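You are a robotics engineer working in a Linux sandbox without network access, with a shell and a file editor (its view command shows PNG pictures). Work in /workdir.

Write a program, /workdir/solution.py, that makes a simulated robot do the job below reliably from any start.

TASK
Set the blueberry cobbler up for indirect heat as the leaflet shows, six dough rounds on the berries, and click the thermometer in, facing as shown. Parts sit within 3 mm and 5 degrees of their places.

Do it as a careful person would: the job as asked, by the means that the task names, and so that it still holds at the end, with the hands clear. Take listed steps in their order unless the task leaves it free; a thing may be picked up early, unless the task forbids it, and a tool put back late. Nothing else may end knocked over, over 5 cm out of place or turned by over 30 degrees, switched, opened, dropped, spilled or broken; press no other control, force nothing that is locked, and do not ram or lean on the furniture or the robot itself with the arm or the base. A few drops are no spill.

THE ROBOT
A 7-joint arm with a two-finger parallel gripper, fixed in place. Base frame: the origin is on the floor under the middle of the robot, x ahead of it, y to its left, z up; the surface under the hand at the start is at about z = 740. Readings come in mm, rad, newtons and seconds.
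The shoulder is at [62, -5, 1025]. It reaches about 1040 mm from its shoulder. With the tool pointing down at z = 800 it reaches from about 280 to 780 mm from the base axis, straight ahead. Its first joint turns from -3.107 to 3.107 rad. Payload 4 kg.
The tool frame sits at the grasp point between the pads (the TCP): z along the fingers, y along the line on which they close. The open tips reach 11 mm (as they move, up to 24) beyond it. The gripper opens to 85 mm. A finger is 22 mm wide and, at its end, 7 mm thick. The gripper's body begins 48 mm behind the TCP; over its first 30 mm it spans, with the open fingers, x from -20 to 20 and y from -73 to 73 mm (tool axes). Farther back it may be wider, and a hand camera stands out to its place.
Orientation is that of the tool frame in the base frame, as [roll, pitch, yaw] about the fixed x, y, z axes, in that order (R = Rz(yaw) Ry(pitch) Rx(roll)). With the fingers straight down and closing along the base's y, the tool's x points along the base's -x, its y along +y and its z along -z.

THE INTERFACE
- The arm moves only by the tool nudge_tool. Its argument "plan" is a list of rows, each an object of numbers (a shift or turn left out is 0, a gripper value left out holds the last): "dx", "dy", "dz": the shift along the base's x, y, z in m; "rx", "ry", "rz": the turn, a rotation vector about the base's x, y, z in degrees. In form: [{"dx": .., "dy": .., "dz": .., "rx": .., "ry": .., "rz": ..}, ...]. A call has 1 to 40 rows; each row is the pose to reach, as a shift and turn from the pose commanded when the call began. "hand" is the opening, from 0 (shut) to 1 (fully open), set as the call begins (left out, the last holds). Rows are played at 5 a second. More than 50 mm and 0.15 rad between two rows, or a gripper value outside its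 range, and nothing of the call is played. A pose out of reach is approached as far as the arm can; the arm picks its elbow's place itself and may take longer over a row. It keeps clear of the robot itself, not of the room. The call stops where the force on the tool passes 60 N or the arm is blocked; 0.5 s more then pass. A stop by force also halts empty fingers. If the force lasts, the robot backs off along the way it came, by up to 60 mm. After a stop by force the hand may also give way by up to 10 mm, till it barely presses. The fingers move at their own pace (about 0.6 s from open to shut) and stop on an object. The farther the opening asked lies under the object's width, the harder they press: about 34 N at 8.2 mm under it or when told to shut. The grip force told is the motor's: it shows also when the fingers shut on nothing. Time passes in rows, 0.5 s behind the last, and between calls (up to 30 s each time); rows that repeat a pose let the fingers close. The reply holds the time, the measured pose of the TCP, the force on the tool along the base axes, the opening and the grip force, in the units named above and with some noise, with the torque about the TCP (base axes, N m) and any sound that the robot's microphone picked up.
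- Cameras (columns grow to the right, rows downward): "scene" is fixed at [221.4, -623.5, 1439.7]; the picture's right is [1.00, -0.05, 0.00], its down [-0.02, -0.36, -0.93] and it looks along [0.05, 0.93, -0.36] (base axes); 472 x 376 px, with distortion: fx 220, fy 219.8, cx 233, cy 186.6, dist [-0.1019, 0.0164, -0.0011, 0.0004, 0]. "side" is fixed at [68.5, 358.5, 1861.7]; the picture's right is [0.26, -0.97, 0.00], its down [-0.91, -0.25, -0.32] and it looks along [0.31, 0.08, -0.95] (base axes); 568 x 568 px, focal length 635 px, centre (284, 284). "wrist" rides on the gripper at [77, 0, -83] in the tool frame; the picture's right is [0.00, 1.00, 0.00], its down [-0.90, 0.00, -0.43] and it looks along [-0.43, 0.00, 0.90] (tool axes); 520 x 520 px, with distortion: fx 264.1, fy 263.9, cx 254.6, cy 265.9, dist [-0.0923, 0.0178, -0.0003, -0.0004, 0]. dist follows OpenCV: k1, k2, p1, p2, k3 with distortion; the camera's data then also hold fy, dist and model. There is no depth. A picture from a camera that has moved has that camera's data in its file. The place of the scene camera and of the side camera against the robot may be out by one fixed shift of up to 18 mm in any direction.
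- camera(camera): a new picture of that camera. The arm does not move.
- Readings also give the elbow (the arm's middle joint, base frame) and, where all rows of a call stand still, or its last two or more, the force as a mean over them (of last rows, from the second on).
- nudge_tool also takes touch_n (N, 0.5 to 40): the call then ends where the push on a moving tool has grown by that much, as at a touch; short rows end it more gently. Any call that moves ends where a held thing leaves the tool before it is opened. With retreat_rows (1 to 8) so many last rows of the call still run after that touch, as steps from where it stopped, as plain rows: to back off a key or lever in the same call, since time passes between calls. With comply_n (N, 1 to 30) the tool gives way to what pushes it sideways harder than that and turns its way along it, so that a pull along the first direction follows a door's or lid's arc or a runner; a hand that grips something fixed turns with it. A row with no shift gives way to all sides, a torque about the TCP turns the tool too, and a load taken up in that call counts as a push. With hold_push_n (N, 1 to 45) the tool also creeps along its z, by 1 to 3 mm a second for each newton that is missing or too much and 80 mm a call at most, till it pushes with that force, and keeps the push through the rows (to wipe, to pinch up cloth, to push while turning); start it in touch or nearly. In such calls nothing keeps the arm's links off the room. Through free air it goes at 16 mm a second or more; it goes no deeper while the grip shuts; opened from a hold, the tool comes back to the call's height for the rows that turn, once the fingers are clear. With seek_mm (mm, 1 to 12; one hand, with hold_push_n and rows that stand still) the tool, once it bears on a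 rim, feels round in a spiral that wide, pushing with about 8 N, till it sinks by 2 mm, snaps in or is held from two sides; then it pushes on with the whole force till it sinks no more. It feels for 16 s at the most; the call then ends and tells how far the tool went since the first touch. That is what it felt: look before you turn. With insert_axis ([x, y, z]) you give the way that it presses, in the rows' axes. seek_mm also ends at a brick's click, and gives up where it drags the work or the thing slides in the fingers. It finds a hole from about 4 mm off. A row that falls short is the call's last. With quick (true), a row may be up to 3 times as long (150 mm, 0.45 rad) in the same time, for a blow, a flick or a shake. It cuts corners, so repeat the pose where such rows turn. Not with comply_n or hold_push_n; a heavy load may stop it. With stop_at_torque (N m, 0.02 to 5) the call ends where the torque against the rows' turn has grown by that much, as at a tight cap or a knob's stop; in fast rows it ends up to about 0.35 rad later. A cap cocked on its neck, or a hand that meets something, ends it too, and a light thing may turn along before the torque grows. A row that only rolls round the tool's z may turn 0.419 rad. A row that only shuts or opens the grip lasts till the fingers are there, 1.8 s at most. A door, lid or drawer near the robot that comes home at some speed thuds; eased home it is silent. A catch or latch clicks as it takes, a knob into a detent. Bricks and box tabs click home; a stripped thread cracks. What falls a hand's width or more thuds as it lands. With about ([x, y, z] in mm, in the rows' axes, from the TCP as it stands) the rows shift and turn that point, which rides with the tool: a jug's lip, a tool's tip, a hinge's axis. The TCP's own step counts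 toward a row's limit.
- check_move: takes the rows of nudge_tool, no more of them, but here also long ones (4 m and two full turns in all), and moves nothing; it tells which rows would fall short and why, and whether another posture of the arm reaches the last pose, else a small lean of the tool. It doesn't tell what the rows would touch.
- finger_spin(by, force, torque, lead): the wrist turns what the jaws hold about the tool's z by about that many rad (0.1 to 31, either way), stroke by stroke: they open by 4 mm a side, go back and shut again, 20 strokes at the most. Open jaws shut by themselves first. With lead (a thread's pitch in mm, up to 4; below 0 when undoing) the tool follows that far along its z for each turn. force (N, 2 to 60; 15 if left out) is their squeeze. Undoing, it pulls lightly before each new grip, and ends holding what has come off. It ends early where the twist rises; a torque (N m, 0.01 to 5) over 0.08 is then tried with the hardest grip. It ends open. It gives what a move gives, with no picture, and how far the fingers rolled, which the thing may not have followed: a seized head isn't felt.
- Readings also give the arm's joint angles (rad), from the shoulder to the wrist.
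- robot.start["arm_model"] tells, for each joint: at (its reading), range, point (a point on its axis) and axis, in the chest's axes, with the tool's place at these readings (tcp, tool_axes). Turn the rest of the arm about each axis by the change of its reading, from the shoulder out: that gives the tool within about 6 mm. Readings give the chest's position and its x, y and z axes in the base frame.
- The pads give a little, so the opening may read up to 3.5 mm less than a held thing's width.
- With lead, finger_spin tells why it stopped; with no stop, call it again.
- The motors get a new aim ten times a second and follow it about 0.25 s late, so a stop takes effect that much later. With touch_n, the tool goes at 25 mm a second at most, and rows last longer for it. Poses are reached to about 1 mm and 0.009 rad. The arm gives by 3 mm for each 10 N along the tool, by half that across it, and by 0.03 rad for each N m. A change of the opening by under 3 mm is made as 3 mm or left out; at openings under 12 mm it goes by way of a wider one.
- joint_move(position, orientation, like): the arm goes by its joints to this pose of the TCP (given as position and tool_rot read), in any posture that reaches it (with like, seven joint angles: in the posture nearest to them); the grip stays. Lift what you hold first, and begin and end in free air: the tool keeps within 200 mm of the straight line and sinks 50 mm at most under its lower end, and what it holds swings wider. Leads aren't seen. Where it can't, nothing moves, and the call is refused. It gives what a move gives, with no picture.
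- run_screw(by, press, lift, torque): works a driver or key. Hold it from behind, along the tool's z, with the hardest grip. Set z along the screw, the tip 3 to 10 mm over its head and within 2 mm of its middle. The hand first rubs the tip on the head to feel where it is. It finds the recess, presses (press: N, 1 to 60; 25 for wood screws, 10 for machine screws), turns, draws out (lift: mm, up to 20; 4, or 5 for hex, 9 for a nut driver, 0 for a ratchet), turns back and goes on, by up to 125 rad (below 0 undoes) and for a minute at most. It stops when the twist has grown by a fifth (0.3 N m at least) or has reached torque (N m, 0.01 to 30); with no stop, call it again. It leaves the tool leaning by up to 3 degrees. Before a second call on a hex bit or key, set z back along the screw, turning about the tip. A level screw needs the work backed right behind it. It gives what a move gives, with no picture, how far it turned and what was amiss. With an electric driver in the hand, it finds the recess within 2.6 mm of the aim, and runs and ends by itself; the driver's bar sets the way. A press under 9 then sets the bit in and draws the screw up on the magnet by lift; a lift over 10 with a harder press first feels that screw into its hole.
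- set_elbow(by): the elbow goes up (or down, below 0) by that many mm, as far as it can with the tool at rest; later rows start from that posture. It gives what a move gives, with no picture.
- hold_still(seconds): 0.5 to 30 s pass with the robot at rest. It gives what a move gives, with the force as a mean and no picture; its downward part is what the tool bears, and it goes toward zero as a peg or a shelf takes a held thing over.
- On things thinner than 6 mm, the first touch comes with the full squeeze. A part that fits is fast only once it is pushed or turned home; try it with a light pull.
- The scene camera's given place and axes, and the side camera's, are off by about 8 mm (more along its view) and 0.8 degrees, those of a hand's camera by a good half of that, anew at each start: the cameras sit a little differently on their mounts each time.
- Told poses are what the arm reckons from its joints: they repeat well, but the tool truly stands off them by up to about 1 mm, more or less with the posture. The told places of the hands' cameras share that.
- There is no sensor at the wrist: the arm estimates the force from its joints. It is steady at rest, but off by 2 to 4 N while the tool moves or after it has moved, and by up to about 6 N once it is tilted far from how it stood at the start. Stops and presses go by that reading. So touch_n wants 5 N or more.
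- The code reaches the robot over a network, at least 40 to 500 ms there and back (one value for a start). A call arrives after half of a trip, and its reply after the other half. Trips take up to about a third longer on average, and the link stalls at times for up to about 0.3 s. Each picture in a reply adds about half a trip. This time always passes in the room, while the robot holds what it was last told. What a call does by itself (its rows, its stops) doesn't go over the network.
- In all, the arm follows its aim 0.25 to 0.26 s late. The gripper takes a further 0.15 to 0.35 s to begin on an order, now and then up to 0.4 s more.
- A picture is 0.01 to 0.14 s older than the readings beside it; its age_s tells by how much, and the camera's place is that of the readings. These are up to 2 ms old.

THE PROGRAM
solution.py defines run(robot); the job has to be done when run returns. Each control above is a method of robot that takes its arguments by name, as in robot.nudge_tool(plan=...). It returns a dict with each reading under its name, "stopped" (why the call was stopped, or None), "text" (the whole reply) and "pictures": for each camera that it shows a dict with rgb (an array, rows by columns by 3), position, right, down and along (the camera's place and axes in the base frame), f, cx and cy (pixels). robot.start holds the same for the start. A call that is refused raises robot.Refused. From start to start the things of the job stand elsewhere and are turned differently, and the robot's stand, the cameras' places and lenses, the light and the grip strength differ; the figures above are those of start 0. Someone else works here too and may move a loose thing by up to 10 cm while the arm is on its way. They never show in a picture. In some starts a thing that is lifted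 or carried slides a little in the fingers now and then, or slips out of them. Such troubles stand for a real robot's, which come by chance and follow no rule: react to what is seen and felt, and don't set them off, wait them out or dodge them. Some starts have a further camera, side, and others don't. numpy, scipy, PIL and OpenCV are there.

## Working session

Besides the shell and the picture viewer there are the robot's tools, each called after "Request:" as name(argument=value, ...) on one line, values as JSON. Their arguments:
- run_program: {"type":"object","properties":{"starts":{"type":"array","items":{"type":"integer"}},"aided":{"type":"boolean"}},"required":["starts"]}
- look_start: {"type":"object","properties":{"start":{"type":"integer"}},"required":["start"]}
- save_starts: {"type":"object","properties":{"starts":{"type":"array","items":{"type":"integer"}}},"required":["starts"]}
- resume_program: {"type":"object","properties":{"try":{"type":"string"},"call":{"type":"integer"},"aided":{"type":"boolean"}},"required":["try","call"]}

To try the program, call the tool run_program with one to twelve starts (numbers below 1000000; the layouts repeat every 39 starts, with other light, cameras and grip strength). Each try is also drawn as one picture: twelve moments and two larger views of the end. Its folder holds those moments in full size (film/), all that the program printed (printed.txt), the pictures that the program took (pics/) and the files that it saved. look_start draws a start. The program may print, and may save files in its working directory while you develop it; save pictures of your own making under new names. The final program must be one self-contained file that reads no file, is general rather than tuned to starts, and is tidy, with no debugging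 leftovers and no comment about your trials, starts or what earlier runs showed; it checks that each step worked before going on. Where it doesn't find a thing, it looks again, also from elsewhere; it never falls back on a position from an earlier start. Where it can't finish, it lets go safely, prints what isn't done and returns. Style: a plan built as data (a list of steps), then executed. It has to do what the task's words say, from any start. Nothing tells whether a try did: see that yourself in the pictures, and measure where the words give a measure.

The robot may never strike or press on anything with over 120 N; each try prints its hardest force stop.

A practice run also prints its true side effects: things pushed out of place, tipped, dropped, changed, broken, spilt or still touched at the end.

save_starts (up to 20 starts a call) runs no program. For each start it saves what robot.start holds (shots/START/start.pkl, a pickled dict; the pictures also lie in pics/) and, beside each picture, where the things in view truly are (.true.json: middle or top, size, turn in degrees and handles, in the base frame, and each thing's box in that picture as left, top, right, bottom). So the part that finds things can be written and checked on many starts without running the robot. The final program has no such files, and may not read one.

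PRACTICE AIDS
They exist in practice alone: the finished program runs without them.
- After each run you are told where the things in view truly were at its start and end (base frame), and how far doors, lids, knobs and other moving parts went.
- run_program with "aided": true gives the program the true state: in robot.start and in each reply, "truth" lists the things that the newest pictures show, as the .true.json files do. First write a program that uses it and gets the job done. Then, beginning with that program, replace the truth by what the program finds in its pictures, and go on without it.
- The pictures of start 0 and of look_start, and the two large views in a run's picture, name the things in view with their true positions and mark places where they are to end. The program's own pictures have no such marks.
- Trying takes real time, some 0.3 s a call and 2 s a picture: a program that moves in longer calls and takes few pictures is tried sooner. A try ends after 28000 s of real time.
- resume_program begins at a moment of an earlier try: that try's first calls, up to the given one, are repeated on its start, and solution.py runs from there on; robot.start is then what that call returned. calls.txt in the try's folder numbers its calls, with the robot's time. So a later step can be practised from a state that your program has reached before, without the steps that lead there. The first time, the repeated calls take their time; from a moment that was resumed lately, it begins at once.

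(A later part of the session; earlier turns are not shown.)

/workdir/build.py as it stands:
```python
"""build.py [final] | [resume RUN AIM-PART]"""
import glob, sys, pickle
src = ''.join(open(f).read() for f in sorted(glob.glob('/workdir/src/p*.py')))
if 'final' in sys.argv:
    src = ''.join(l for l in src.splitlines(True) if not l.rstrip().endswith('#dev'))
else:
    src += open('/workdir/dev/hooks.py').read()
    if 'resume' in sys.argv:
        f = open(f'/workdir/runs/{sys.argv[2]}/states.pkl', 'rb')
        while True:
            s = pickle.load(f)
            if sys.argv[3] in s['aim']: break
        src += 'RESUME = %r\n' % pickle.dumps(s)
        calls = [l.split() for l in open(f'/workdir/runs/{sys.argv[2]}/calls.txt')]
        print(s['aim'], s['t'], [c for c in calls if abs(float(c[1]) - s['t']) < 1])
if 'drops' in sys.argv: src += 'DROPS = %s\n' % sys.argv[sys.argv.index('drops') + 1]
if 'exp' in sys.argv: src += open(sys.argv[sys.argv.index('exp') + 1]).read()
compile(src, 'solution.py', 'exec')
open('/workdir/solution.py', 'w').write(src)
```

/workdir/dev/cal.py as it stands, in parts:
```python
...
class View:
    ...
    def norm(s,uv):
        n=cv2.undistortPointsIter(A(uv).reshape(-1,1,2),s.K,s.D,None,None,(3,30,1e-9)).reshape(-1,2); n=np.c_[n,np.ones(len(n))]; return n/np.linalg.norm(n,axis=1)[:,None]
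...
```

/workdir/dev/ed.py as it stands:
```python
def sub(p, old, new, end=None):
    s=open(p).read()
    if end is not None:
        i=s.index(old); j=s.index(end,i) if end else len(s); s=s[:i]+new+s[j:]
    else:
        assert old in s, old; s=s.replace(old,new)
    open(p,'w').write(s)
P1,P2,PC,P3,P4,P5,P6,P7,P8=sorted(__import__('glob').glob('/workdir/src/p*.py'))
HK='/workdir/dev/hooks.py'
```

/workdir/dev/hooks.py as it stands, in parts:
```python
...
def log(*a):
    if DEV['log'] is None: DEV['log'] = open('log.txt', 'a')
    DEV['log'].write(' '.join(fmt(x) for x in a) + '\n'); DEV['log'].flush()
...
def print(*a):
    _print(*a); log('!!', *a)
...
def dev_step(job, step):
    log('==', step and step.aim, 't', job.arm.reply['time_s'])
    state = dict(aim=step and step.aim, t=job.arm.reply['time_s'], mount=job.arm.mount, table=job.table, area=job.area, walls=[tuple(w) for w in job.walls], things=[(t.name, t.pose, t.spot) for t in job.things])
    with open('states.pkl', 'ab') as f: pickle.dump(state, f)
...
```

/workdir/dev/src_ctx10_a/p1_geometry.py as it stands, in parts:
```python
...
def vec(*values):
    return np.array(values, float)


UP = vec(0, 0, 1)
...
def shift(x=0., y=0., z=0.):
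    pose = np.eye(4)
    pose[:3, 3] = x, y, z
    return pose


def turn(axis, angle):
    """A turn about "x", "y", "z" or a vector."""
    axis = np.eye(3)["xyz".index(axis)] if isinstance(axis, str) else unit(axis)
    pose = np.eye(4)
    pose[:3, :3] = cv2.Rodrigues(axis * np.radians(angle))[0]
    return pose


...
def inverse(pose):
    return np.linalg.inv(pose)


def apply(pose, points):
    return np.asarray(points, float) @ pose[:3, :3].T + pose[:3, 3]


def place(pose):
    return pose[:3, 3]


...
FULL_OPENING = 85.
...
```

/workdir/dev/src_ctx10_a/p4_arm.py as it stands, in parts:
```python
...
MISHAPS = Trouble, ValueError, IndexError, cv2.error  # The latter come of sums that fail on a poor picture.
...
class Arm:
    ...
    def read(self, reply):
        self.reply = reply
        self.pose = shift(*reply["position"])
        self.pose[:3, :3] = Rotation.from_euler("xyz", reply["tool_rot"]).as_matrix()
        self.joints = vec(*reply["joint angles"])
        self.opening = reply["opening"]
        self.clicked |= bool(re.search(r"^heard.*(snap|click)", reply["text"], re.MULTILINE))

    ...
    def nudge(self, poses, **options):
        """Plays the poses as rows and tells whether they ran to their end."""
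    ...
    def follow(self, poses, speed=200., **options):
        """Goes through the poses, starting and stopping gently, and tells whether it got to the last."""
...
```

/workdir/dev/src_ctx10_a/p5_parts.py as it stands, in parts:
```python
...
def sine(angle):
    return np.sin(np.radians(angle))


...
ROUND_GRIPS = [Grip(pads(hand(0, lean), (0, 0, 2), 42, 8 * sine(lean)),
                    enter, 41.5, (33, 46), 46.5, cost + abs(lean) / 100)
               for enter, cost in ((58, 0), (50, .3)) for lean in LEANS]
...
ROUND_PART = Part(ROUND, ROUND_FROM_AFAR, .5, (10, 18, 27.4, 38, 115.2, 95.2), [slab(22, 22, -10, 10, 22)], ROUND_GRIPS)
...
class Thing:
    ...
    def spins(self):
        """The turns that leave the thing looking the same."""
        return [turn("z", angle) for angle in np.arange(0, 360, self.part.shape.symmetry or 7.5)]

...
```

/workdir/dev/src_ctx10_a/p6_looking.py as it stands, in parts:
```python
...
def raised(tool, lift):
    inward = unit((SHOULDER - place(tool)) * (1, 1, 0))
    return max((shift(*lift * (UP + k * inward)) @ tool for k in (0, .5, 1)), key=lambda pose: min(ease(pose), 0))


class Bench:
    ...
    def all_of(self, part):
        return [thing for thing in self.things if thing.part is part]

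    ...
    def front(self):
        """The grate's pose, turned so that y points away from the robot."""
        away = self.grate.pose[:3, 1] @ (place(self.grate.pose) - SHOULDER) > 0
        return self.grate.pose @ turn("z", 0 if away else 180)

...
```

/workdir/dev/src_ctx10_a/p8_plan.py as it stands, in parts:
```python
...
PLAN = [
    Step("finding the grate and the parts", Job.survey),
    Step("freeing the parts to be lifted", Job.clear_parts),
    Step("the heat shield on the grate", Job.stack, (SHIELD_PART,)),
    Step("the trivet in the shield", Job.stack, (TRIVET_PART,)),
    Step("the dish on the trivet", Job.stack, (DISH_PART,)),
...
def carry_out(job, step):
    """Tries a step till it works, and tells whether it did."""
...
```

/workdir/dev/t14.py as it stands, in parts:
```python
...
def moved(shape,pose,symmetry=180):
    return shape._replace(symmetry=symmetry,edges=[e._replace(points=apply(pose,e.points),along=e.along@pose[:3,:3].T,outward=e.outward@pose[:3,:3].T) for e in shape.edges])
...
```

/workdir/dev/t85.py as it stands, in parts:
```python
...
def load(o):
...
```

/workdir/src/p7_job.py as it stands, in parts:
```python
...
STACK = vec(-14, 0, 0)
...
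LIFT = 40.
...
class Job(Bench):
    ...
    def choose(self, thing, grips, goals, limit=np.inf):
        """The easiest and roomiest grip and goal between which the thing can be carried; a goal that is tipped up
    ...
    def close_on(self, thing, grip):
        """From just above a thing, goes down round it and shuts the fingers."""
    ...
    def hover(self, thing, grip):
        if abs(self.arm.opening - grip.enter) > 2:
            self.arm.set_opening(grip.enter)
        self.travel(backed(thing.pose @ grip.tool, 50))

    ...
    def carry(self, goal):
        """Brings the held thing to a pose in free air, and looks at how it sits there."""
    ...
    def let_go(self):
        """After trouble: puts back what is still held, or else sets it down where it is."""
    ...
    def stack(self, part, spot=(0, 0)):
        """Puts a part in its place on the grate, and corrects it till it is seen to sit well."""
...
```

```bash
cd /workdir; cat dev/t95.py; cat dev/lib.py; ls dev/e*.py; cat src/p6_looking.py | sed -n 1,190p
```

```text
"""where lost rounds (real slips and test drops) ended, in the frame of the grate with y away from the robot"""
import glob,re,pickle,numpy as np,os,sys
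np.set_printoptions(precision=0,suppress=True,linewidth=200)
for d in sorted(glob.glob('/workdir/runs/0[345]*')):
    if not os.path.exists(d+'/log.txt') or int(d[14:17])<38: continue
    L=open(d+'/log.txt').read().splitlines()
    ev=[i for i,l in enumerate(L) if "the dough round isn't in the fingers" in l]
    if not ev: continue
    S={}
    f=open(d+'/shots.pkl','rb')
    while True:
        try: s=pickle.load(f); s.pop('pic'); S[s['n']]=s
        except EOFError: break
    g=next((t for s in S.values() for t in s['truth'] if 'baking' in t['name']),None)
    if g is None: continue
    a=np.radians(g['yaw']); R=np.array([[np.cos(a),np.sin(a),0],[-np.sin(a),np.cos(a),0],[0,0,1]]); c=np.r_[g['centre'][:2],740]
    cc=c+R.T@(-14,0,0)
    if (R@(c-(60,0,740)))[1]<0: R[:2]*=-1
    F=lambda p:R@(np.array(p)-cc)
    for i in ev:
        kind='test' if any('DROP' in l for l in L[i-3:i]) else 'real'
        m=next((re.search(r'#(\d+) round ([\d.]+) ([\d.]+) ([\d.]+) (.*)',l) for l in L[i-3:i] if re.search(r'#\d+ round',l)),None)
        at=F(S[int(m.group(1))]['tool'][:3,3]) if m else None
        if kind=='test': at=F(np.array(re.search(r'\[(.*)\]',[l for l in L[i-3:i] if 'DROP' in l][0]).group(1).split(),float)+(0,0,740))
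        src=next((re.search(r'\[(.*?)\]',l).group(1) for l in L[:i][::-1] if re.search('(top|near) dough',l)),None)
        nxt=next((l for l in L[i:] if 'top dough' in l),None)
        end=F(np.array(re.search(r'\[(.*?)\]',nxt).group(1).split(),float)) if nxt else None
        force=next((l.split()[2] for l in L[:i][::-1] if l.startswith('  shut')),'')
        print(d[14:].replace('_start','/'),kind,'from',F(np.array(src.split(),float))[:2],'at',at,'end',end,'tilt',nxt and nxt.split('truetilt')[-1][:5],'F',force)
import pickle,glob,sys,time,os
exec(''.join(open(f).read() for f in sorted(glob.glob('/workdir/src/p[12]*.py'))))
np.set_printoptions(precision=2,suppress=True,linewidth=200)
def oldmount(x): return twist(np.r_[x[:3],np.degrees(x[3:]/100)])
def dataset(f,mount=None):
    d=pickle.load(open(f,'rb')); S={k:Shot(v['pic'],85.2,mount) for k,v in d.items()}; T={}
    for v in d.values():
        for t in v['truth']: T[(t['name'],tuple(t['centre']))]=t
    return S,list(T.values())
FILES=sorted(glob.glob('/workdir/runs/01[45]_*/data.pkl'))
def tr(T,n): return [t for t in T if n in t['name']]
def tpose(t,z=740): return shift(*t['centre'][:2],z)@turn('z',t['yaw'])
def show(shot,items,size=480,S=4,gain=1.,pad=12,matches=True,text=''):
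    im=cv2.resize(np.clip(255*(shot.rgb/255)**(1/gain),0,255).astype('u1'),None,fx=S,fy=S,interpolation=cv2.INTER_CUBIC); U=[]
    for shape,pose in items:
        for e in shape.edges: U.append(shot.project(apply(pose,e.points)))
    U=(np.vstack(U)+.5)*S-.5; lo=np.clip(U.min(0)-pad*S,0,500*S).astype(int); hi=np.clip(U.max(0)+pad*S,20*S,520*S).astype(int); hi=np.maximum(hi,lo+20)
    im=im[lo[1]:hi[1],lo[0]:hi[0]]; k=size/max(im.shape[:2]); im=cv2.resize(im,None,fx=k,fy=k,interpolation=cv2.INTER_AREA)
    for u in (U-lo)*k: cv2.circle(im,tuple(int(c*16) for c in np.clip(u,-9999,9999)),14,(255,0,0),-1,cv2.LINE_AA,4)
    o=np.zeros((size,size,3),'u1'); o[:im.shape[0],:im.shape[1]]=im[:size,:size]; cv2.putText(o,text,(3,14),0,.5,(255,0,255),1); return o
def sheet(ims,n,f='/workdir/dev/v2.png'):
    ims=list(ims)
    while len(ims)%n: ims.append(ims[0]*0)
    cv2.imwrite(f,np.vstack([np.hstack(ims[i:i+n]) for i in range(0,len(ims),n)])[...,::-1])
_M={}
def calibrated(f):
    p='/workdir/dev/mounts.pkl'; M=pickle.load(open(p,'rb')) if os.path.exists(p) else {}
    if f not in M:
        S,T=dataset(f); M[f]=find_mount([s for k,s in S.items() if k[0] in 'gz' or k in ('s0','s1','s2','start')]); pickle.dump(M,open(p,'wb'))
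    return dataset(f,M[f])
def stream(f):
    out=[]; f=open(f,'rb')
    while True:
        try: out.append(pickle.load(f))
        except EOFError: return out
def shots_of(run):
    D=stream(f'/workdir/runs/{run}/shots.pkl'); mount=D[-1]['mount']; S={}
    for d in D:
        pic=dict(d['pic']); pic['rgb']=cv2.imdecode(pic['rgb'],1)
        s=Shot(pic,d['opening'],mount); s.truth=d['truth']; s.arm=d['tool']; s.t=d['t']; S[d['n']]=s
    return S
SHAPES={s.name:s for s in (GRATE,SHIELD,TRIVET,DISH,ROUND,THERMOMETER)}
def terr(shot,name,pose):
    key={'heat shield':'shield','dough round':'round','grate':'baking'}.get(name,name)
    mid=apply(pose,{'thermometer':(15.5,0,0),'grate':(0,0,17),'dough round':(0,0,0)}.get(name,(0,0,SHAPES[name].size[2]/2)))
    L=[t for t in shot.truth if key in t['name']]
    if not L: return None
    t=min(L,key=lambda t:np.linalg.norm(mid-t['centre']))
    return np.r_[mid-t['centre'], 0 if name=='dough round' else wrap(2*(yaw(pose)-t['yaw']))/2, tilt(pose), t['tilt']].round(1)
dev/e1.py
dev/e2.py
dev/e3.py
dev/e4.py
dev/e5.py
dev/e6.py
dev/e7.py
dev/e90.py
dev/e91.py
dev/e92.py
dev/ed.py


# ---------------------------------------------------------------------------------------------------- looking about

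TABLE_HEIGHT = 740.
# What to look for, in this order: how many, the support that counts, and whether the job needs them by then. The dial
# and a round are of one size, so those that show beyond doubt come first.
WANTED = [(LEAFLET_PART, 1, None, False), (SHIELD_PART, 1, None, True), (DISH_PART, 1, None, True),
          (TRIVET_PART, 1, None, True), (THERMOMETER_PART, 1, .87, False), (ROUND_PART, 6, .68, False),
          (THERMOMETER_PART, 1, None, True), (ROUND_PART, 6, None, True), (BLOCK_PART, 1, None, False),
          (BOARD_PART, 1, None, False)]
# Views of the grate, as spin and slant; spots to look at, along the grate and away from the robot.
GRATE_VIEWS = (-100, 0), (-50, 25), (0, 0), (45, -20), (95, 0)
FIRST_SPOTS = (300, -10), (0, -150), (-280, -110)
ALL_SPOTS = (-360, 40), (-330, -200), (0, -220), (330, -200), (360, 110), (0, 0)


class OutOfView(Trouble):
    pass


def raised(tool, lift):
    inward = unit((SHOULDER - place(tool)) * (1, 1, 0))
    return max((shift(*lift * (UP + k * inward)) @ tool for k in (0, .5, 1)), key=lambda pose: min(ease(pose), 0))


class Bench:
    """What is known of the table, and the moves of the empty hand that find it out."""

    def __init__(self, robot):
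        self.arm = Arm(robot)
        self.table = TABLE_HEIGHT
        self.things, self.walls = [], []
        self.grate, self.area = None, np.zeros((0, 2))
        self.askews = cycle((0, 20, -20))

    def all_of(self, part):
        return [thing for thing in self.things if thing.part is part]

    def solids(self, but=None):
        fixed = [slab(2000, 2000, self.table - 50, self.table), slab(60, 60, 0, SHOULDER[2] + 70, 60, at=SHOULDER[:2])]
        return fixed + self.walls + [solid for thing in self.things if thing is not but for solid in thing.solids()]

    def front(self):
        """The grate's pose, turned so that y points away from the robot."""
        away = self.grate.pose[:3, 1] @ (place(self.grate.pose) - SHOULDER) > 0
        return self.grate.pose @ turn("z", 0 if away else 180)

    def room(self, tools):
        return clearances(swept(tools, hand_points(round(self.arm.opening))), self.solids()).min()

    def travel(self, goal):
        start = self.arm.pose
        needed = min(30, self.room([start]) - 3, self.room([goal]) - 3)
        length, angle = gap(start, goal)
        if length < 130 and angle < 20 and self.room([blend(start, goal, k / 8) for k in range(8)]) > needed:
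            return self.arm.go(goal)
        for lift in (0, 60, 130, 200):
            first, last = raised(start, lift), raised(goal, lift)
            joints = joints_for(first) if lift else self.arm.joints
            if self.room([tool_at(q) for q in np.linspace(joints, joints_for(last), 24)]) > needed:
                break
        if lift:
            self.arm.go(first)
        self.arm.swing(last)
        if lift:
            self.arm.go(goal)

    def view(self, target, height, spin=0., slant=0., aside=0.):
        """A shot of the target, from as nearly straight above as the arm and the room allow."""
        azimuth = bearing(target)
        sideways = turn("z", azimuth)[:3, 1]
        outwards = 0, 6, -6, 12, -12, 18, -18, 24, -24, 30, 36, 42
        for higher, outward, more in product((0, 35, 70, 120), outwards, (0, 35, -35)):
            tool = turn(sideways, -outward) @ hand(azimuth + spin + more, 10 + slant)
            sight = (tool @ turn("y", -10))[:3, 2]
            tool[:3, 3] = target - (height + higher) * sight + aside * sideways - apply(tool, place(CAMERA))
            if ease(tool) > .03 and self.room([tool]) > 25:
                self.travel(tool)
                return self.arm.shoot()
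        raise OutOfView("there is no way to look there")

    def views(self, spots, height):
        shots = []
        for target in apply(self.front(), [(*spot, 0) for spot in spots]):
            with suppress(OutOfView):
                shots.append(self.view(target, height))
        return shots

    def sight(self, thing, shots, guess):
        """Fits a thing from a guess; one that seems to lie flat on something is fitted as lying flat."""
        shape = thing.part.shape
        on_grate = shape.name in (SHIELD.name, TRIVET.name) and guess[2, 3] > self.table + 10
        if on_grate:
            loose = best_fit(shape, shots, [guess @ shift(x, y) for x, y in product((0, -7, 7), repeat=2)], LOOSE)
        elif shape is THERMOMETER:
            loose = fit_thermometer(shots, guess)
        elif shape is LEAFLET:
            return fit(shape, shots, guess, vec(30, 30, 3, 1, 1, 10), 10.)
        elif shape is ROUND:
            loose = fit_round(shots, guess, [AS_IT_IS, UPSIDE_DOWN] if thing.fallen else [AS_IT_IS])
            unmoved = thing.pose is not None and gap(loose.pose, thing.pose)[0] < 6
            if not (unmoved or any(is_dough(shot, loose.pose) for shot in shots)):
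                loose = loose._replace(support=.68 * loose.support)
        else:
            loose = fit(shape, shots, guess, LOOSE)
        drop = min(self.table + vec(*thing.part.levels) - loose.pose[2, 3], key=abs)
        pose, side = loose.pose, UPSIDE_DOWN if tilt(loose.pose) > 90 else AS_IT_IS
        if abs(drop) < 4 and tilt(pose @ side) < (9 if thing.small else 3):
            lying = shift(z=drop) @ level(pose) @ side @ turn("y", -1 if shape is THERMOMETER else 0)
            if on_grate and shape is TRIVET:
                flat = fit(TRIVET_FRAME, shots, lying, FLAT, 4.5)
            else:
                flat = fit(shape, shots, lying, FLAT if shape.symmetry else FLAT * NO_SPIN, 3.)
            if flat.support > loose.support - .1:
                pose = flat.pose
        if shape is ROUND and thing.fallen:
            pose = true_side_up(shots, pose, thing.pose)
        return loose._replace(pose=pose)

    def seek(self, thing, shots, centre, radius, sure=None):
        """The poses within `radius` of `centre` at which the shots seem to show a thing, the likeliest first. A thing
        that was seen before and now doesn't show well as lying flat may have fallen."""
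        part, foot, close = thing.part, vec(*centre[:2], self.table), radius < 200
        apart, most_doubt = (19, 4) if close or thing.pose is None else (30, 10)
        others = [other for other in self.things if other is not thing and other.part is not BOARD_PART
                  and (thing.small or not other.small)]

        def vacant(pose):
            return not any(other.small and gap(other.pose, pose)[0] < apart for other in others)

        def sighted(guesses, least, handicap=0.):
            found = [self.sight(thing, best_pair(shots, part.afar, guess), guess) for guess in filter(vacant, guesses)]
            dev_seek(thing, found)  #dev
            return [(support - handicap, pose) for pose, support, doubt in found
                    if support > least and doubt < most_doubt and vacant(pose)]

        guesses = [] if thing.pose is None else [thing.pose]
        for height in part.levels[:1] if thing.pose is None else part.levels:
            taken = [other.footprint() for other in others if abs(other.pose[2, 3] - self.table - height) < 12]
            guesses += search(part.afar, shots, shift(*foot + height * UP), radius, 7 if thing.fallen else 3, taken)
        if part is THERMOMETER_PART:
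            guesses += [face @ shift(z=-7) for shot in shots for face in plain_discs(shot, 21.3, self.table + 19)
                        if np.linalg.norm((place(face) - centre)[:2]) < radius]
        sightings = sighted(guesses, sure or part.sure)
        if thing.pose is not None and all(thing.fallen and support < .8 for support, _ in sightings):
            if part is ROUND_PART:
                heights = range(22, 123, 10) if close else [22]
                sightings += sighted(tumbled_rounds(shots, foot, radius, heights), .68, .05)
            elif close and not thing.small:
                sightings += sighted(tumbled(part.shape, shots, foot, radius), part.sure + .05, .05)
        poses = []
        for _, pose in sorted(sightings, key=itemgetter(0), reverse=True):
            if all(gap(pose, better)[0] > 60 for better in poses):
                poses.append(pose)
        return poses

    def whereabouts(self, thing):
        """Poses to look for a thing at: where it was, then where it seems to be from higher up and from all over."""
        yield thing.pose
        for spots in [apply(inverse(self.front()), place(thing.pose))[:2]], ALL_SPOTS:
            yield from self.seek(thing, self.views(spots, 340), place(self.grate.pose), 600)[:4]

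    def look_closely(self, thing, guess):
        """Measures a thing from close above a guess, and returns the shots if it is there."""
        for _ in range(3):
            stereo = thing.small or tilt(guess) > 6
            shots = [self.view(Thing(thing.part, guess).top(), 190 if thing.small else 250, aside=aside)
                     for aside in ((-60, 60) if stereo else (0,))]
            poses = self.seek(thing, shots, place(guess), 110)
            if not poses:
                break
            thing.pose = poses[0]
            self.fence_off()
            if gap(thing.pose, guess)[0] < 30 and (stereo or tilt(thing.pose) < 6):
                return shots
            guess = thing.pose
        return None

    def locate(self, thing):
        """Finds a thing, measures it from close above, and returns those shots."""
        for guess in self.whereabouts(thing):
            with suppress(OutOfView):
                shots = self.look_closely(thing, guess)
                if shots:
                    return shots
        raise Trouble(f"the {thing.name} isn't to be found")

    def find_grate(self):
        """Looks out over the table in one direction after another, and returns the shots."""
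```

```bash
cd /workdir; grep -h "sits dough" runs/04[89]_*/log.txt runs/05[0-3]_*/log.txt 2>/dev/null | awk '{for(i=1;i<=NF;i++) if($i=="miss") print $(i+1)}' | python3 -c "
import sys,numpy as np
a=np.array([float(x) for x in sys.stdin]); print(len(a), np.histogram(a,[0,.5,1,1.25,1.5,1.75,2,2.1,2.5,3,5,1e9])[0])"; ls runs | tail -75 | tr '\n' ' '; sed -n 1,12p runs/057_start168/calls.txt; df -h /workdir | tail -1
```

```text
314 [10 87 62 57 36 26  8 18  7  2  1]
049_start95 049_start96 049_start97 049_start98 049_start99 050_start100 050_start103 050_start104 050_start105 050_start106 050_start107 050_start108 050_start95 051_start109 051_start110 051_start111 051_start112 051_start113 051_start114 051_start115 051_start116 051_start117 051_start118 052_start109 052_start117 053_start119 053_start120 053_start121 053_start122 053_start123 053_start124 053_start125 053_start126 053_start127 053_start128 054_start129 054_start130 054_start131 054_start132 054_start133 054_start134 054_start135 054_start136 054_start137 054_start138 055_start139 055_start140 055_start141 055_start142 055_start143 055_start144 055_start145 055_start146 055_start147 055_start148 056_start149 056_start150 056_start151 056_start152 056_start153 056_start154 056_start155 056_start156 056_start157 056_start158 057_start159 057_start160 057_start161 057_start162 057_start163 057_start164 057_start165 057_start166 057_start167 057_start168 1 7.8 s joint_move
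2 8.0 s camera
3 15.0 s joint_move
4 15.3 s camera
5 18.4 s joint_move
6 18.7 s camera
7 25.4 s joint_move
8 25.6 s camera
9 28.7 s joint_move
10 28.9 s camera
11 33.3 s joint_move
12 33.5 s camera
/dev/vda        252G   16G   66G  20% /
```

```bash
cd /workdir; cmp solution.py dev/final_056.py && echo same; python3 dev/t95.py 2>&1 | tail -50; cat dev/e92.py
```

```text
same
039/32 test from [  53. -239.] at [  54. -187.   48.] end [  54. -194.    8.] tilt  0 F 1.10
039/32 test from [ -17. -187.] at [ -4. -35. 126.] end [   5. -130.    8.] tilt  159 F 1.50
039/32 test from [ -23. -260.] at [-54.  29. 125.] end [-59.  31.  86.] tilt  0 F 1.30
039/32 real from [-101. -145.] at None end [-100. -144.    8.] tilt  0 F 0.60
039/32 test from [-100. -144.] at [ 24.  -8. 125.] end [ 19.  -8. 107.] tilt  77 F 2.20
040/23 test from [-356. -267.] at [-237. -189.   50.] end [-248. -199.   32.] tilt  0 F 1.70
040/23 test from [  12. -249.] at [ -14. -167.   58.] end [  -2. -134.   24.] tilt  51 F 0.80
040/23 test from [  88. -242.] at [ 56. -30. 136.] end [56.  4. 95.] tilt  0 F 1.20
040/23 test from [-168. -228.] at [-120. -155.   81.] end [-127. -138.   14.] tilt  16 F 2.30
040/23 test from [205. -16.] at [ -2.  17. 136.] end [ 12.  21. 114.] tilt  0 F 1.40
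040/23 test from [  -4. -171.] at [ 23. -81. 145.] end [  62. -129.   14.] tilt  16 F 0.70
040/25 test from [   6. -245.] at [  2. -66. 135.] end [  18. -117.   30.] tilt  95 F 1.50
040/27 test from [-144. -252.] at [ -96. -177.   50.] end [-112. -191.   14.] tilt  13 F 3.20
040/27 test from [ 142. -166.] at [-48. -33. 136.] end [ 144. -167.   18.] tilt  20 F 0.10
040/27 test from [ -98. -145.] at [ -47. -106.  115.] end [ -28. -174.   18.] tilt  180 F 1.20
040/27 test from [  84. -224.] at [ 10.  -3. 136.] end [31. 36. 95.] tilt  180 F 1.40
040/32 test from [-132. -235.] at [ -93. -174.   59.] end [ -80. -233.   18.] tilt  180 F 0.50
040/32 test from [  58. -165.] at [ -4. -91. 145.] end [ -80. -118.   21.] tilt  58 F 1.30
040/32 test from [  53. -239.] at [ 55. -98. 136.] end [  55. -216.   18.] tilt  180 F 1.20
040/32 real from [339. 133.] at [184.  44. 129.] end [306. 113.  10.] tilt  0 F 1.00
040/32 real from [306. 113.] at [ 58. -27. 159.] end [ 72. -30. 107.] tilt  90 F 1.10
040/32 real from [371.  96.] at [371.  99.  66.] end [372.  96.  10.] tilt  180 F 0.00
040/32 real from [336. 131.] at [335. 131.  73.] end [336. 132.  10.] tilt  0 F 0.00
040/32 real from [-101. -145.] at [-101. -145.   83.] end [-100. -144.   17.] tilt  0 F 1.20
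040/32 test from [-100. -145.] at [-34. -28. 135.] end None tilt None F 1.30
043/57 real from [ 58. -27.] at [ 55. -28. 159.] end [ 52. -13.  94.] tilt  0 F 1.90
043/64 real from [ 136. -230.] at [ 136. -230.   74.] end [ 131. -191.   22.] tilt  90 F 1.20
044/57 real from [  25. -266.] at [  24. -274.   81.] end [  28. -267.   17.] tilt  22 F 1.60
044/64 real from [ 128. -145.] at [ 130. -147.   81.] end [ 128. -145.   16.] tilt  12 F 1.00
045/60 real from [-129. -239.] at [-119. -234.   78.] end [-128. -240.   17.] tilt  19 F 0.70
045/66 real from [ -98. -146.] at [ -98. -146.   81.] end [ -98. -145.   16.] tilt  20 F 0.70
045/66 real from [ -98. -145.] at [ -98. -145.   81.] end [ -97. -144.   14.] tilt  20 F 0.40
046/69 test from [ -22. -154.] at [ 59. -22. 135.] end [ 52. -10. 107.] tilt  90 F 0.10
046/69 test from [-169. -228.] at [-132. -185.   50.] end [-147. -184.   10.] tilt  0 F 1.60
046/70 test from [ 120. -259.] at [-49. -37. 135.] end [-44.  -6.  94.] tilt  0 F 2.10
046/70 test from [  -2. -161.] at [   5. -137.   86.] end [  -8. -119.   12.] tilt  14 F 2.10
046/71 test from [-133. -236.] at [ -83. -159.   58.] end [ -61. -201.   18.] tilt  180 F 1.30
046/71 real from [434.  55.] at [438.  56.  77.] end [372.  43.  10.] tilt  0 F 0.90
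046/72 test from [-169. -245.] at [-114. -178.   70.] end [-193. -204.   22.] tilt  90 F 1.50
048/88 real from [  74. -239.] at [  74. -239.   82.] end [  83. -180.   18.] tilt  0 F 0.10
048/88 real from [ -47. -149.] at [ -44. -151.   82.] end [ -46. -147.   18.] tilt  0 F 1.10
048/89 real from [  -1. -232.] at [  1.  25. 160.] end [ 1. 26. 94.] tilt  0 F 0.90
048/90 real from [ -16. -243.] at [ -6. -71. 158.] end [ -15. -205.   17.] tilt  0 F 1.50
048/91 real from [  27. -279.] at [  6. -82. 159.] end [  13. -120.   11.] tilt  0 F 1.30
049/97 real from [258.  19.] at [ 23. -18. 159.] end [ 57. -24.  94.] tilt  0 F 0.50
050/107 real from [ -32. -269.] at [ 51. -42. 158.] end [  16. -168.   24.] tilt  34 F 2.20
052/109 real from [-124. -239.] at [-124. -239.   57.] end [-126. -238.   17.] tilt  21 F 16.00
052/109 real from [ 130. -157.] at [-55.  27. 158.] end [-69.  29. 100.] tilt  21 F 1.20
053/124 real from [  88. -174.] at [  1.  28. 160.] end [ -3.  23. 107.] tilt  90 F 1.60
053/128 real from [ 112. -257.] at [ 113. -260.   85.] end [ 111. -256.   19.] tilt  0 F 0.50
exec(open('/workdir/dev/ed.py').read())
sub(P5,'''STEEP_GRIPS = [''','''ROUND_GRIPS += [Grip(pads(hand(0, lean), (0, 0, 2), 42, ahead), 50, 41.5, (33, 46), 46.5, 1.)  # For tight corners.
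                for lean, ahead in ((0, 6), (0, -6), (-24, -3), (55, 6.5))]
STEEP_GRIPS = [''')
sub(P7,'''            self.put(self.take(thing, shots, part.grips, goals))
            dev_drag''','''            try:
                self.put(self.take(thing, shots, part.grips, goals))
            except NoGrip:
                if self.miss(thing) > TOLERANCE + DOUBT:
                    raise
                print(f"A {thing.name} stays about {self.miss(thing):.1f} mm off its place: no grip fits there.")
                return
            dev_drag''')
sub(P7,'''# How far off its place a part may be left''','''TOLERANCE, DOUBT = 3., .6  # How far off its place a part may be, and by how much that may be mismeasured.
# How far off its place a part may be left''')
sub(P7,'LIMITS = vec(2.1, 2.3, 2.5, 2.7)','LIMITS = TOLERANCE - vec(.9, .7, .5, .3)')
```

```bash
cd /workdir; cp -r src dev/src_ctx11_a; cat > dev/x_fall.py <<'E'

def run(robot):
    """Test drops of rounds in motion, at the front and at the sides of the stack."""
    job = Job(robot)
    for step in PLAN[:5]:
        dev_step(job, step)
        if not carry_out(job, step): return
    arm = job.arm; F = job.front(); centre = apply(job.grate.pose, STACK); F[:3, 3] = centre
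    rng = np.random.default_rng(int(abs(F[0, 3]) * 1000))
    rounds = job.all_of(ROUND_PART)
    def truth():
        T = {}
        for cam in ('scene', 'wrist'):
            for t in robot.camera(camera=cam).get('truth') or []:
                if 'round' in t['name'] and t['centre'][2] > 700: T[tuple(t['centre'])] = t
        return list(T.values())
    def update(moved):
        T = truth()
        for r in rounds:
            if r is not moved and T and r.pose[2, 3] > 700:
                t = min(T, key=lambda t: np.linalg.norm(place(r.pose) - t['centre']))
                if np.linalg.norm(place(r.pose) - t['centre']) < 45:
                    T.remove(t); r.pose = shift(*t['centre']); r.tt = t['tilt']
        if moved is None: return
        if T: moved.pose = shift(*T[0]['centre']); moved.tt = T[0]['tilt']
        else: moved.pose = shift(0, 0, 0); moved.tt = 90
    for r in rounds: r.tt = 0; r.bad = 0
    update(None)
    for n in range(45):
        ok = [r for r in rounds if r.pose[2, 3] > 700 and abs(sine(r.tt)) < .42 and r.bad < 2]
        if not ok or arm.reply['time_s'] > 1900: break
        r = max(ok, key=lambda r: r.pose[2, 3] // 40 + rng.random() * .5)
        side = str(rng.choice(['front', 'front', 'left', 'right'])); v = float(rng.choice([250, 80]))
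        out = {'front': vec(0, -1, 0), 'left': vec(-1, 0, 0), 'right': vec(1, 0, 0)}[side]
        along = np.cross(out, UP); s = rng.uniform(-5, 65)
        at = out * ((65 if side == 'front' else 94) + s * (1 if side == 'front' else 1.4)) + along * rng.uniform(-1, 1) * (60 if side == 'front' else 35) + (0, 0, 135)
        d = turn('z', rng.uniform(-30, 30))[:3, :3] @ -out
        stage = F @ shift(*at - d * v * .25)
        try:
            grip, goal = job.choose(r, ROUND_GRIPS[:6], [stage @ spin for spin in r.spins()])
            job.hover(r, grip); job.close_on(r, grip)
            arm.follow([shift(z=LIFT) @ arm.pose], 60)
            job.carry(goal)
            step = F[:3, :3] @ d * v / 5
            arm.nudge([shift(*step * k) @ arm.pose for k in (1, 2, 3)], hand=52 / FULL_OPENING)
            job.hold = None
            arm.read(robot.hold_still(seconds=4))
            arm.follow([raised(arm.pose, 90)])
            update(r)
            log('FALL', side, v, s, at, 'end', apply(inverse(F), place(r.pose)) if r.pose[2, 3] > 700 else 'GONE', r.tt)
        except MISHAPS as e:
            log('skip', e); r.bad += 1; job.let_go(); update(r)
E
python3 build.py exp dev/x_fall.py; python3 - <<'E'
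import json,glob
j=json.load(open(glob.glob('/workdir/shots/3/pics/*scene.true.json')[0])); print(j if not isinstance(j,list) else [ (t['name'],t.get('centre'),t.get('tilt')) for t in j])
E
```

```text
{'time_s': 0.0, 'things': [{'name': 'iron baking grate', 'centre': [452.0, -446.0, 757.0], 'size': [292.0, 192.0, 34.0], 'yaw': 177.0, 'tilt': 0, 'foot_top_z': [740.0, 774.0], 'box': [248, 152, 355, 238]}, {'name': 'heat shield', 'centre': [763.0, -410.0, 750.0], 'size': [230.0, 160.0, 20.0], 'yaw': -86.0, 'tilt': 0, 'foot_top_z': [740.0, 760.0], 'box': [323, 117, 395, 176]}, {'name': 'wire trivet', 'centre': [146.0, -566.0, 755.0], 'size': [219.0, 149.0, 30.0], 'yaw': -121.0, 'tilt': 0, 'foot_top_z': [740.0, 770.0], 'box': [213, 235, 276, 321]}, {'name': 'blueberry dish', 'centre': [204.0, -243.0, 766.0], 'size': [255.0, 130.0, 52.0], 'yaw': 174.0, 'tilt': 0, 'foot_top_z': [740.0, 792.0], 'handles': [[325.0, -255.0, 786.0], [84.0, -231.0, 786.0]], 'box': [165, 149, 242, 202]}, {'name': 'dough round', 'centre': [588.0, -182.0, 756.0], 'size': [44.0, 44.0, 20.0], 'yaw': -6.0, 'tilt': 20, 'foot_top_z': [739.0, 774.0], 'box': [279, 118, 291, 127]}, {'name': 'dough round', 'centre': [481.0, -210.0, 758.0], 'size': [44.0, 44.0, 20.0], 'yaw': -160.0, 'tilt': 0, 'foot_top_z': [748.0, 768.0], 'box': [261, 132, 274, 144]}, {'name': 'dough round', 'centre': [389.0, -185.0, 758.0], 'size': [44.0, 44.0, 20.0], 'yaw': -49.0, 'tilt': 0, 'foot_top_z': [748.0, 768.0], 'box': [236, 137, 249, 149]}, {'name': 'dough round', 'centre': [598.0, -281.0, 757.0], 'size': [44.0, 44.0, 20.0], 'yaw': 90.0, 'tilt': 21, 'foot_top_z': [739.0, 774.0], 'box': [298, 133, 310, 144]}, {'name': 'dough round', 'centre': [468.0, -293.0, 758.0], 'size': [44.0, 44.0, 20.0], 'yaw': 88.0, 'tilt': 0, 'foot_top_z':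 [748.0, 768.0], 'box': [272, 149, 285, 161]}, {'name': 'dough round', 'centre': [401.0, -280.0, 758.0], 'size': [44.0, 44.0, 20.0], 'yaw': -68.0, 'tilt': 0, 'foot_top_z': [748.0, 768.0], 'box': [254, 153, 267, 167]}, {'name': 'grate thermometer', 'centre': [841.0, -329.0, 767.0], 'size': [46.0, 16.0, 77.0], 'yaw': 105.0, 'tilt': 125, 'foot_top_z': [735.0, 798.0], 'box': [354, 117, 364, 126]}, {'name': 'floured board', 'centre': [479.0, -247.0, 744.0], 'size': [230.0, 130.0, 8.0], 'yaw': 177.0, 'tilt': 0, 'foot_top_z': [740.0, 748.0], 'box': [237, 126, 309, 172]}, {'name': 'wooden block', 'centre': [735.0, -225.0, 751.0], 'size': [60.0, 60.0, 22.0], 'yaw': -180.0, 'tilt': 0, 'foot_top_z': [740.0, 762.0], 'box': [309, 108, 332, 126]}]}
```

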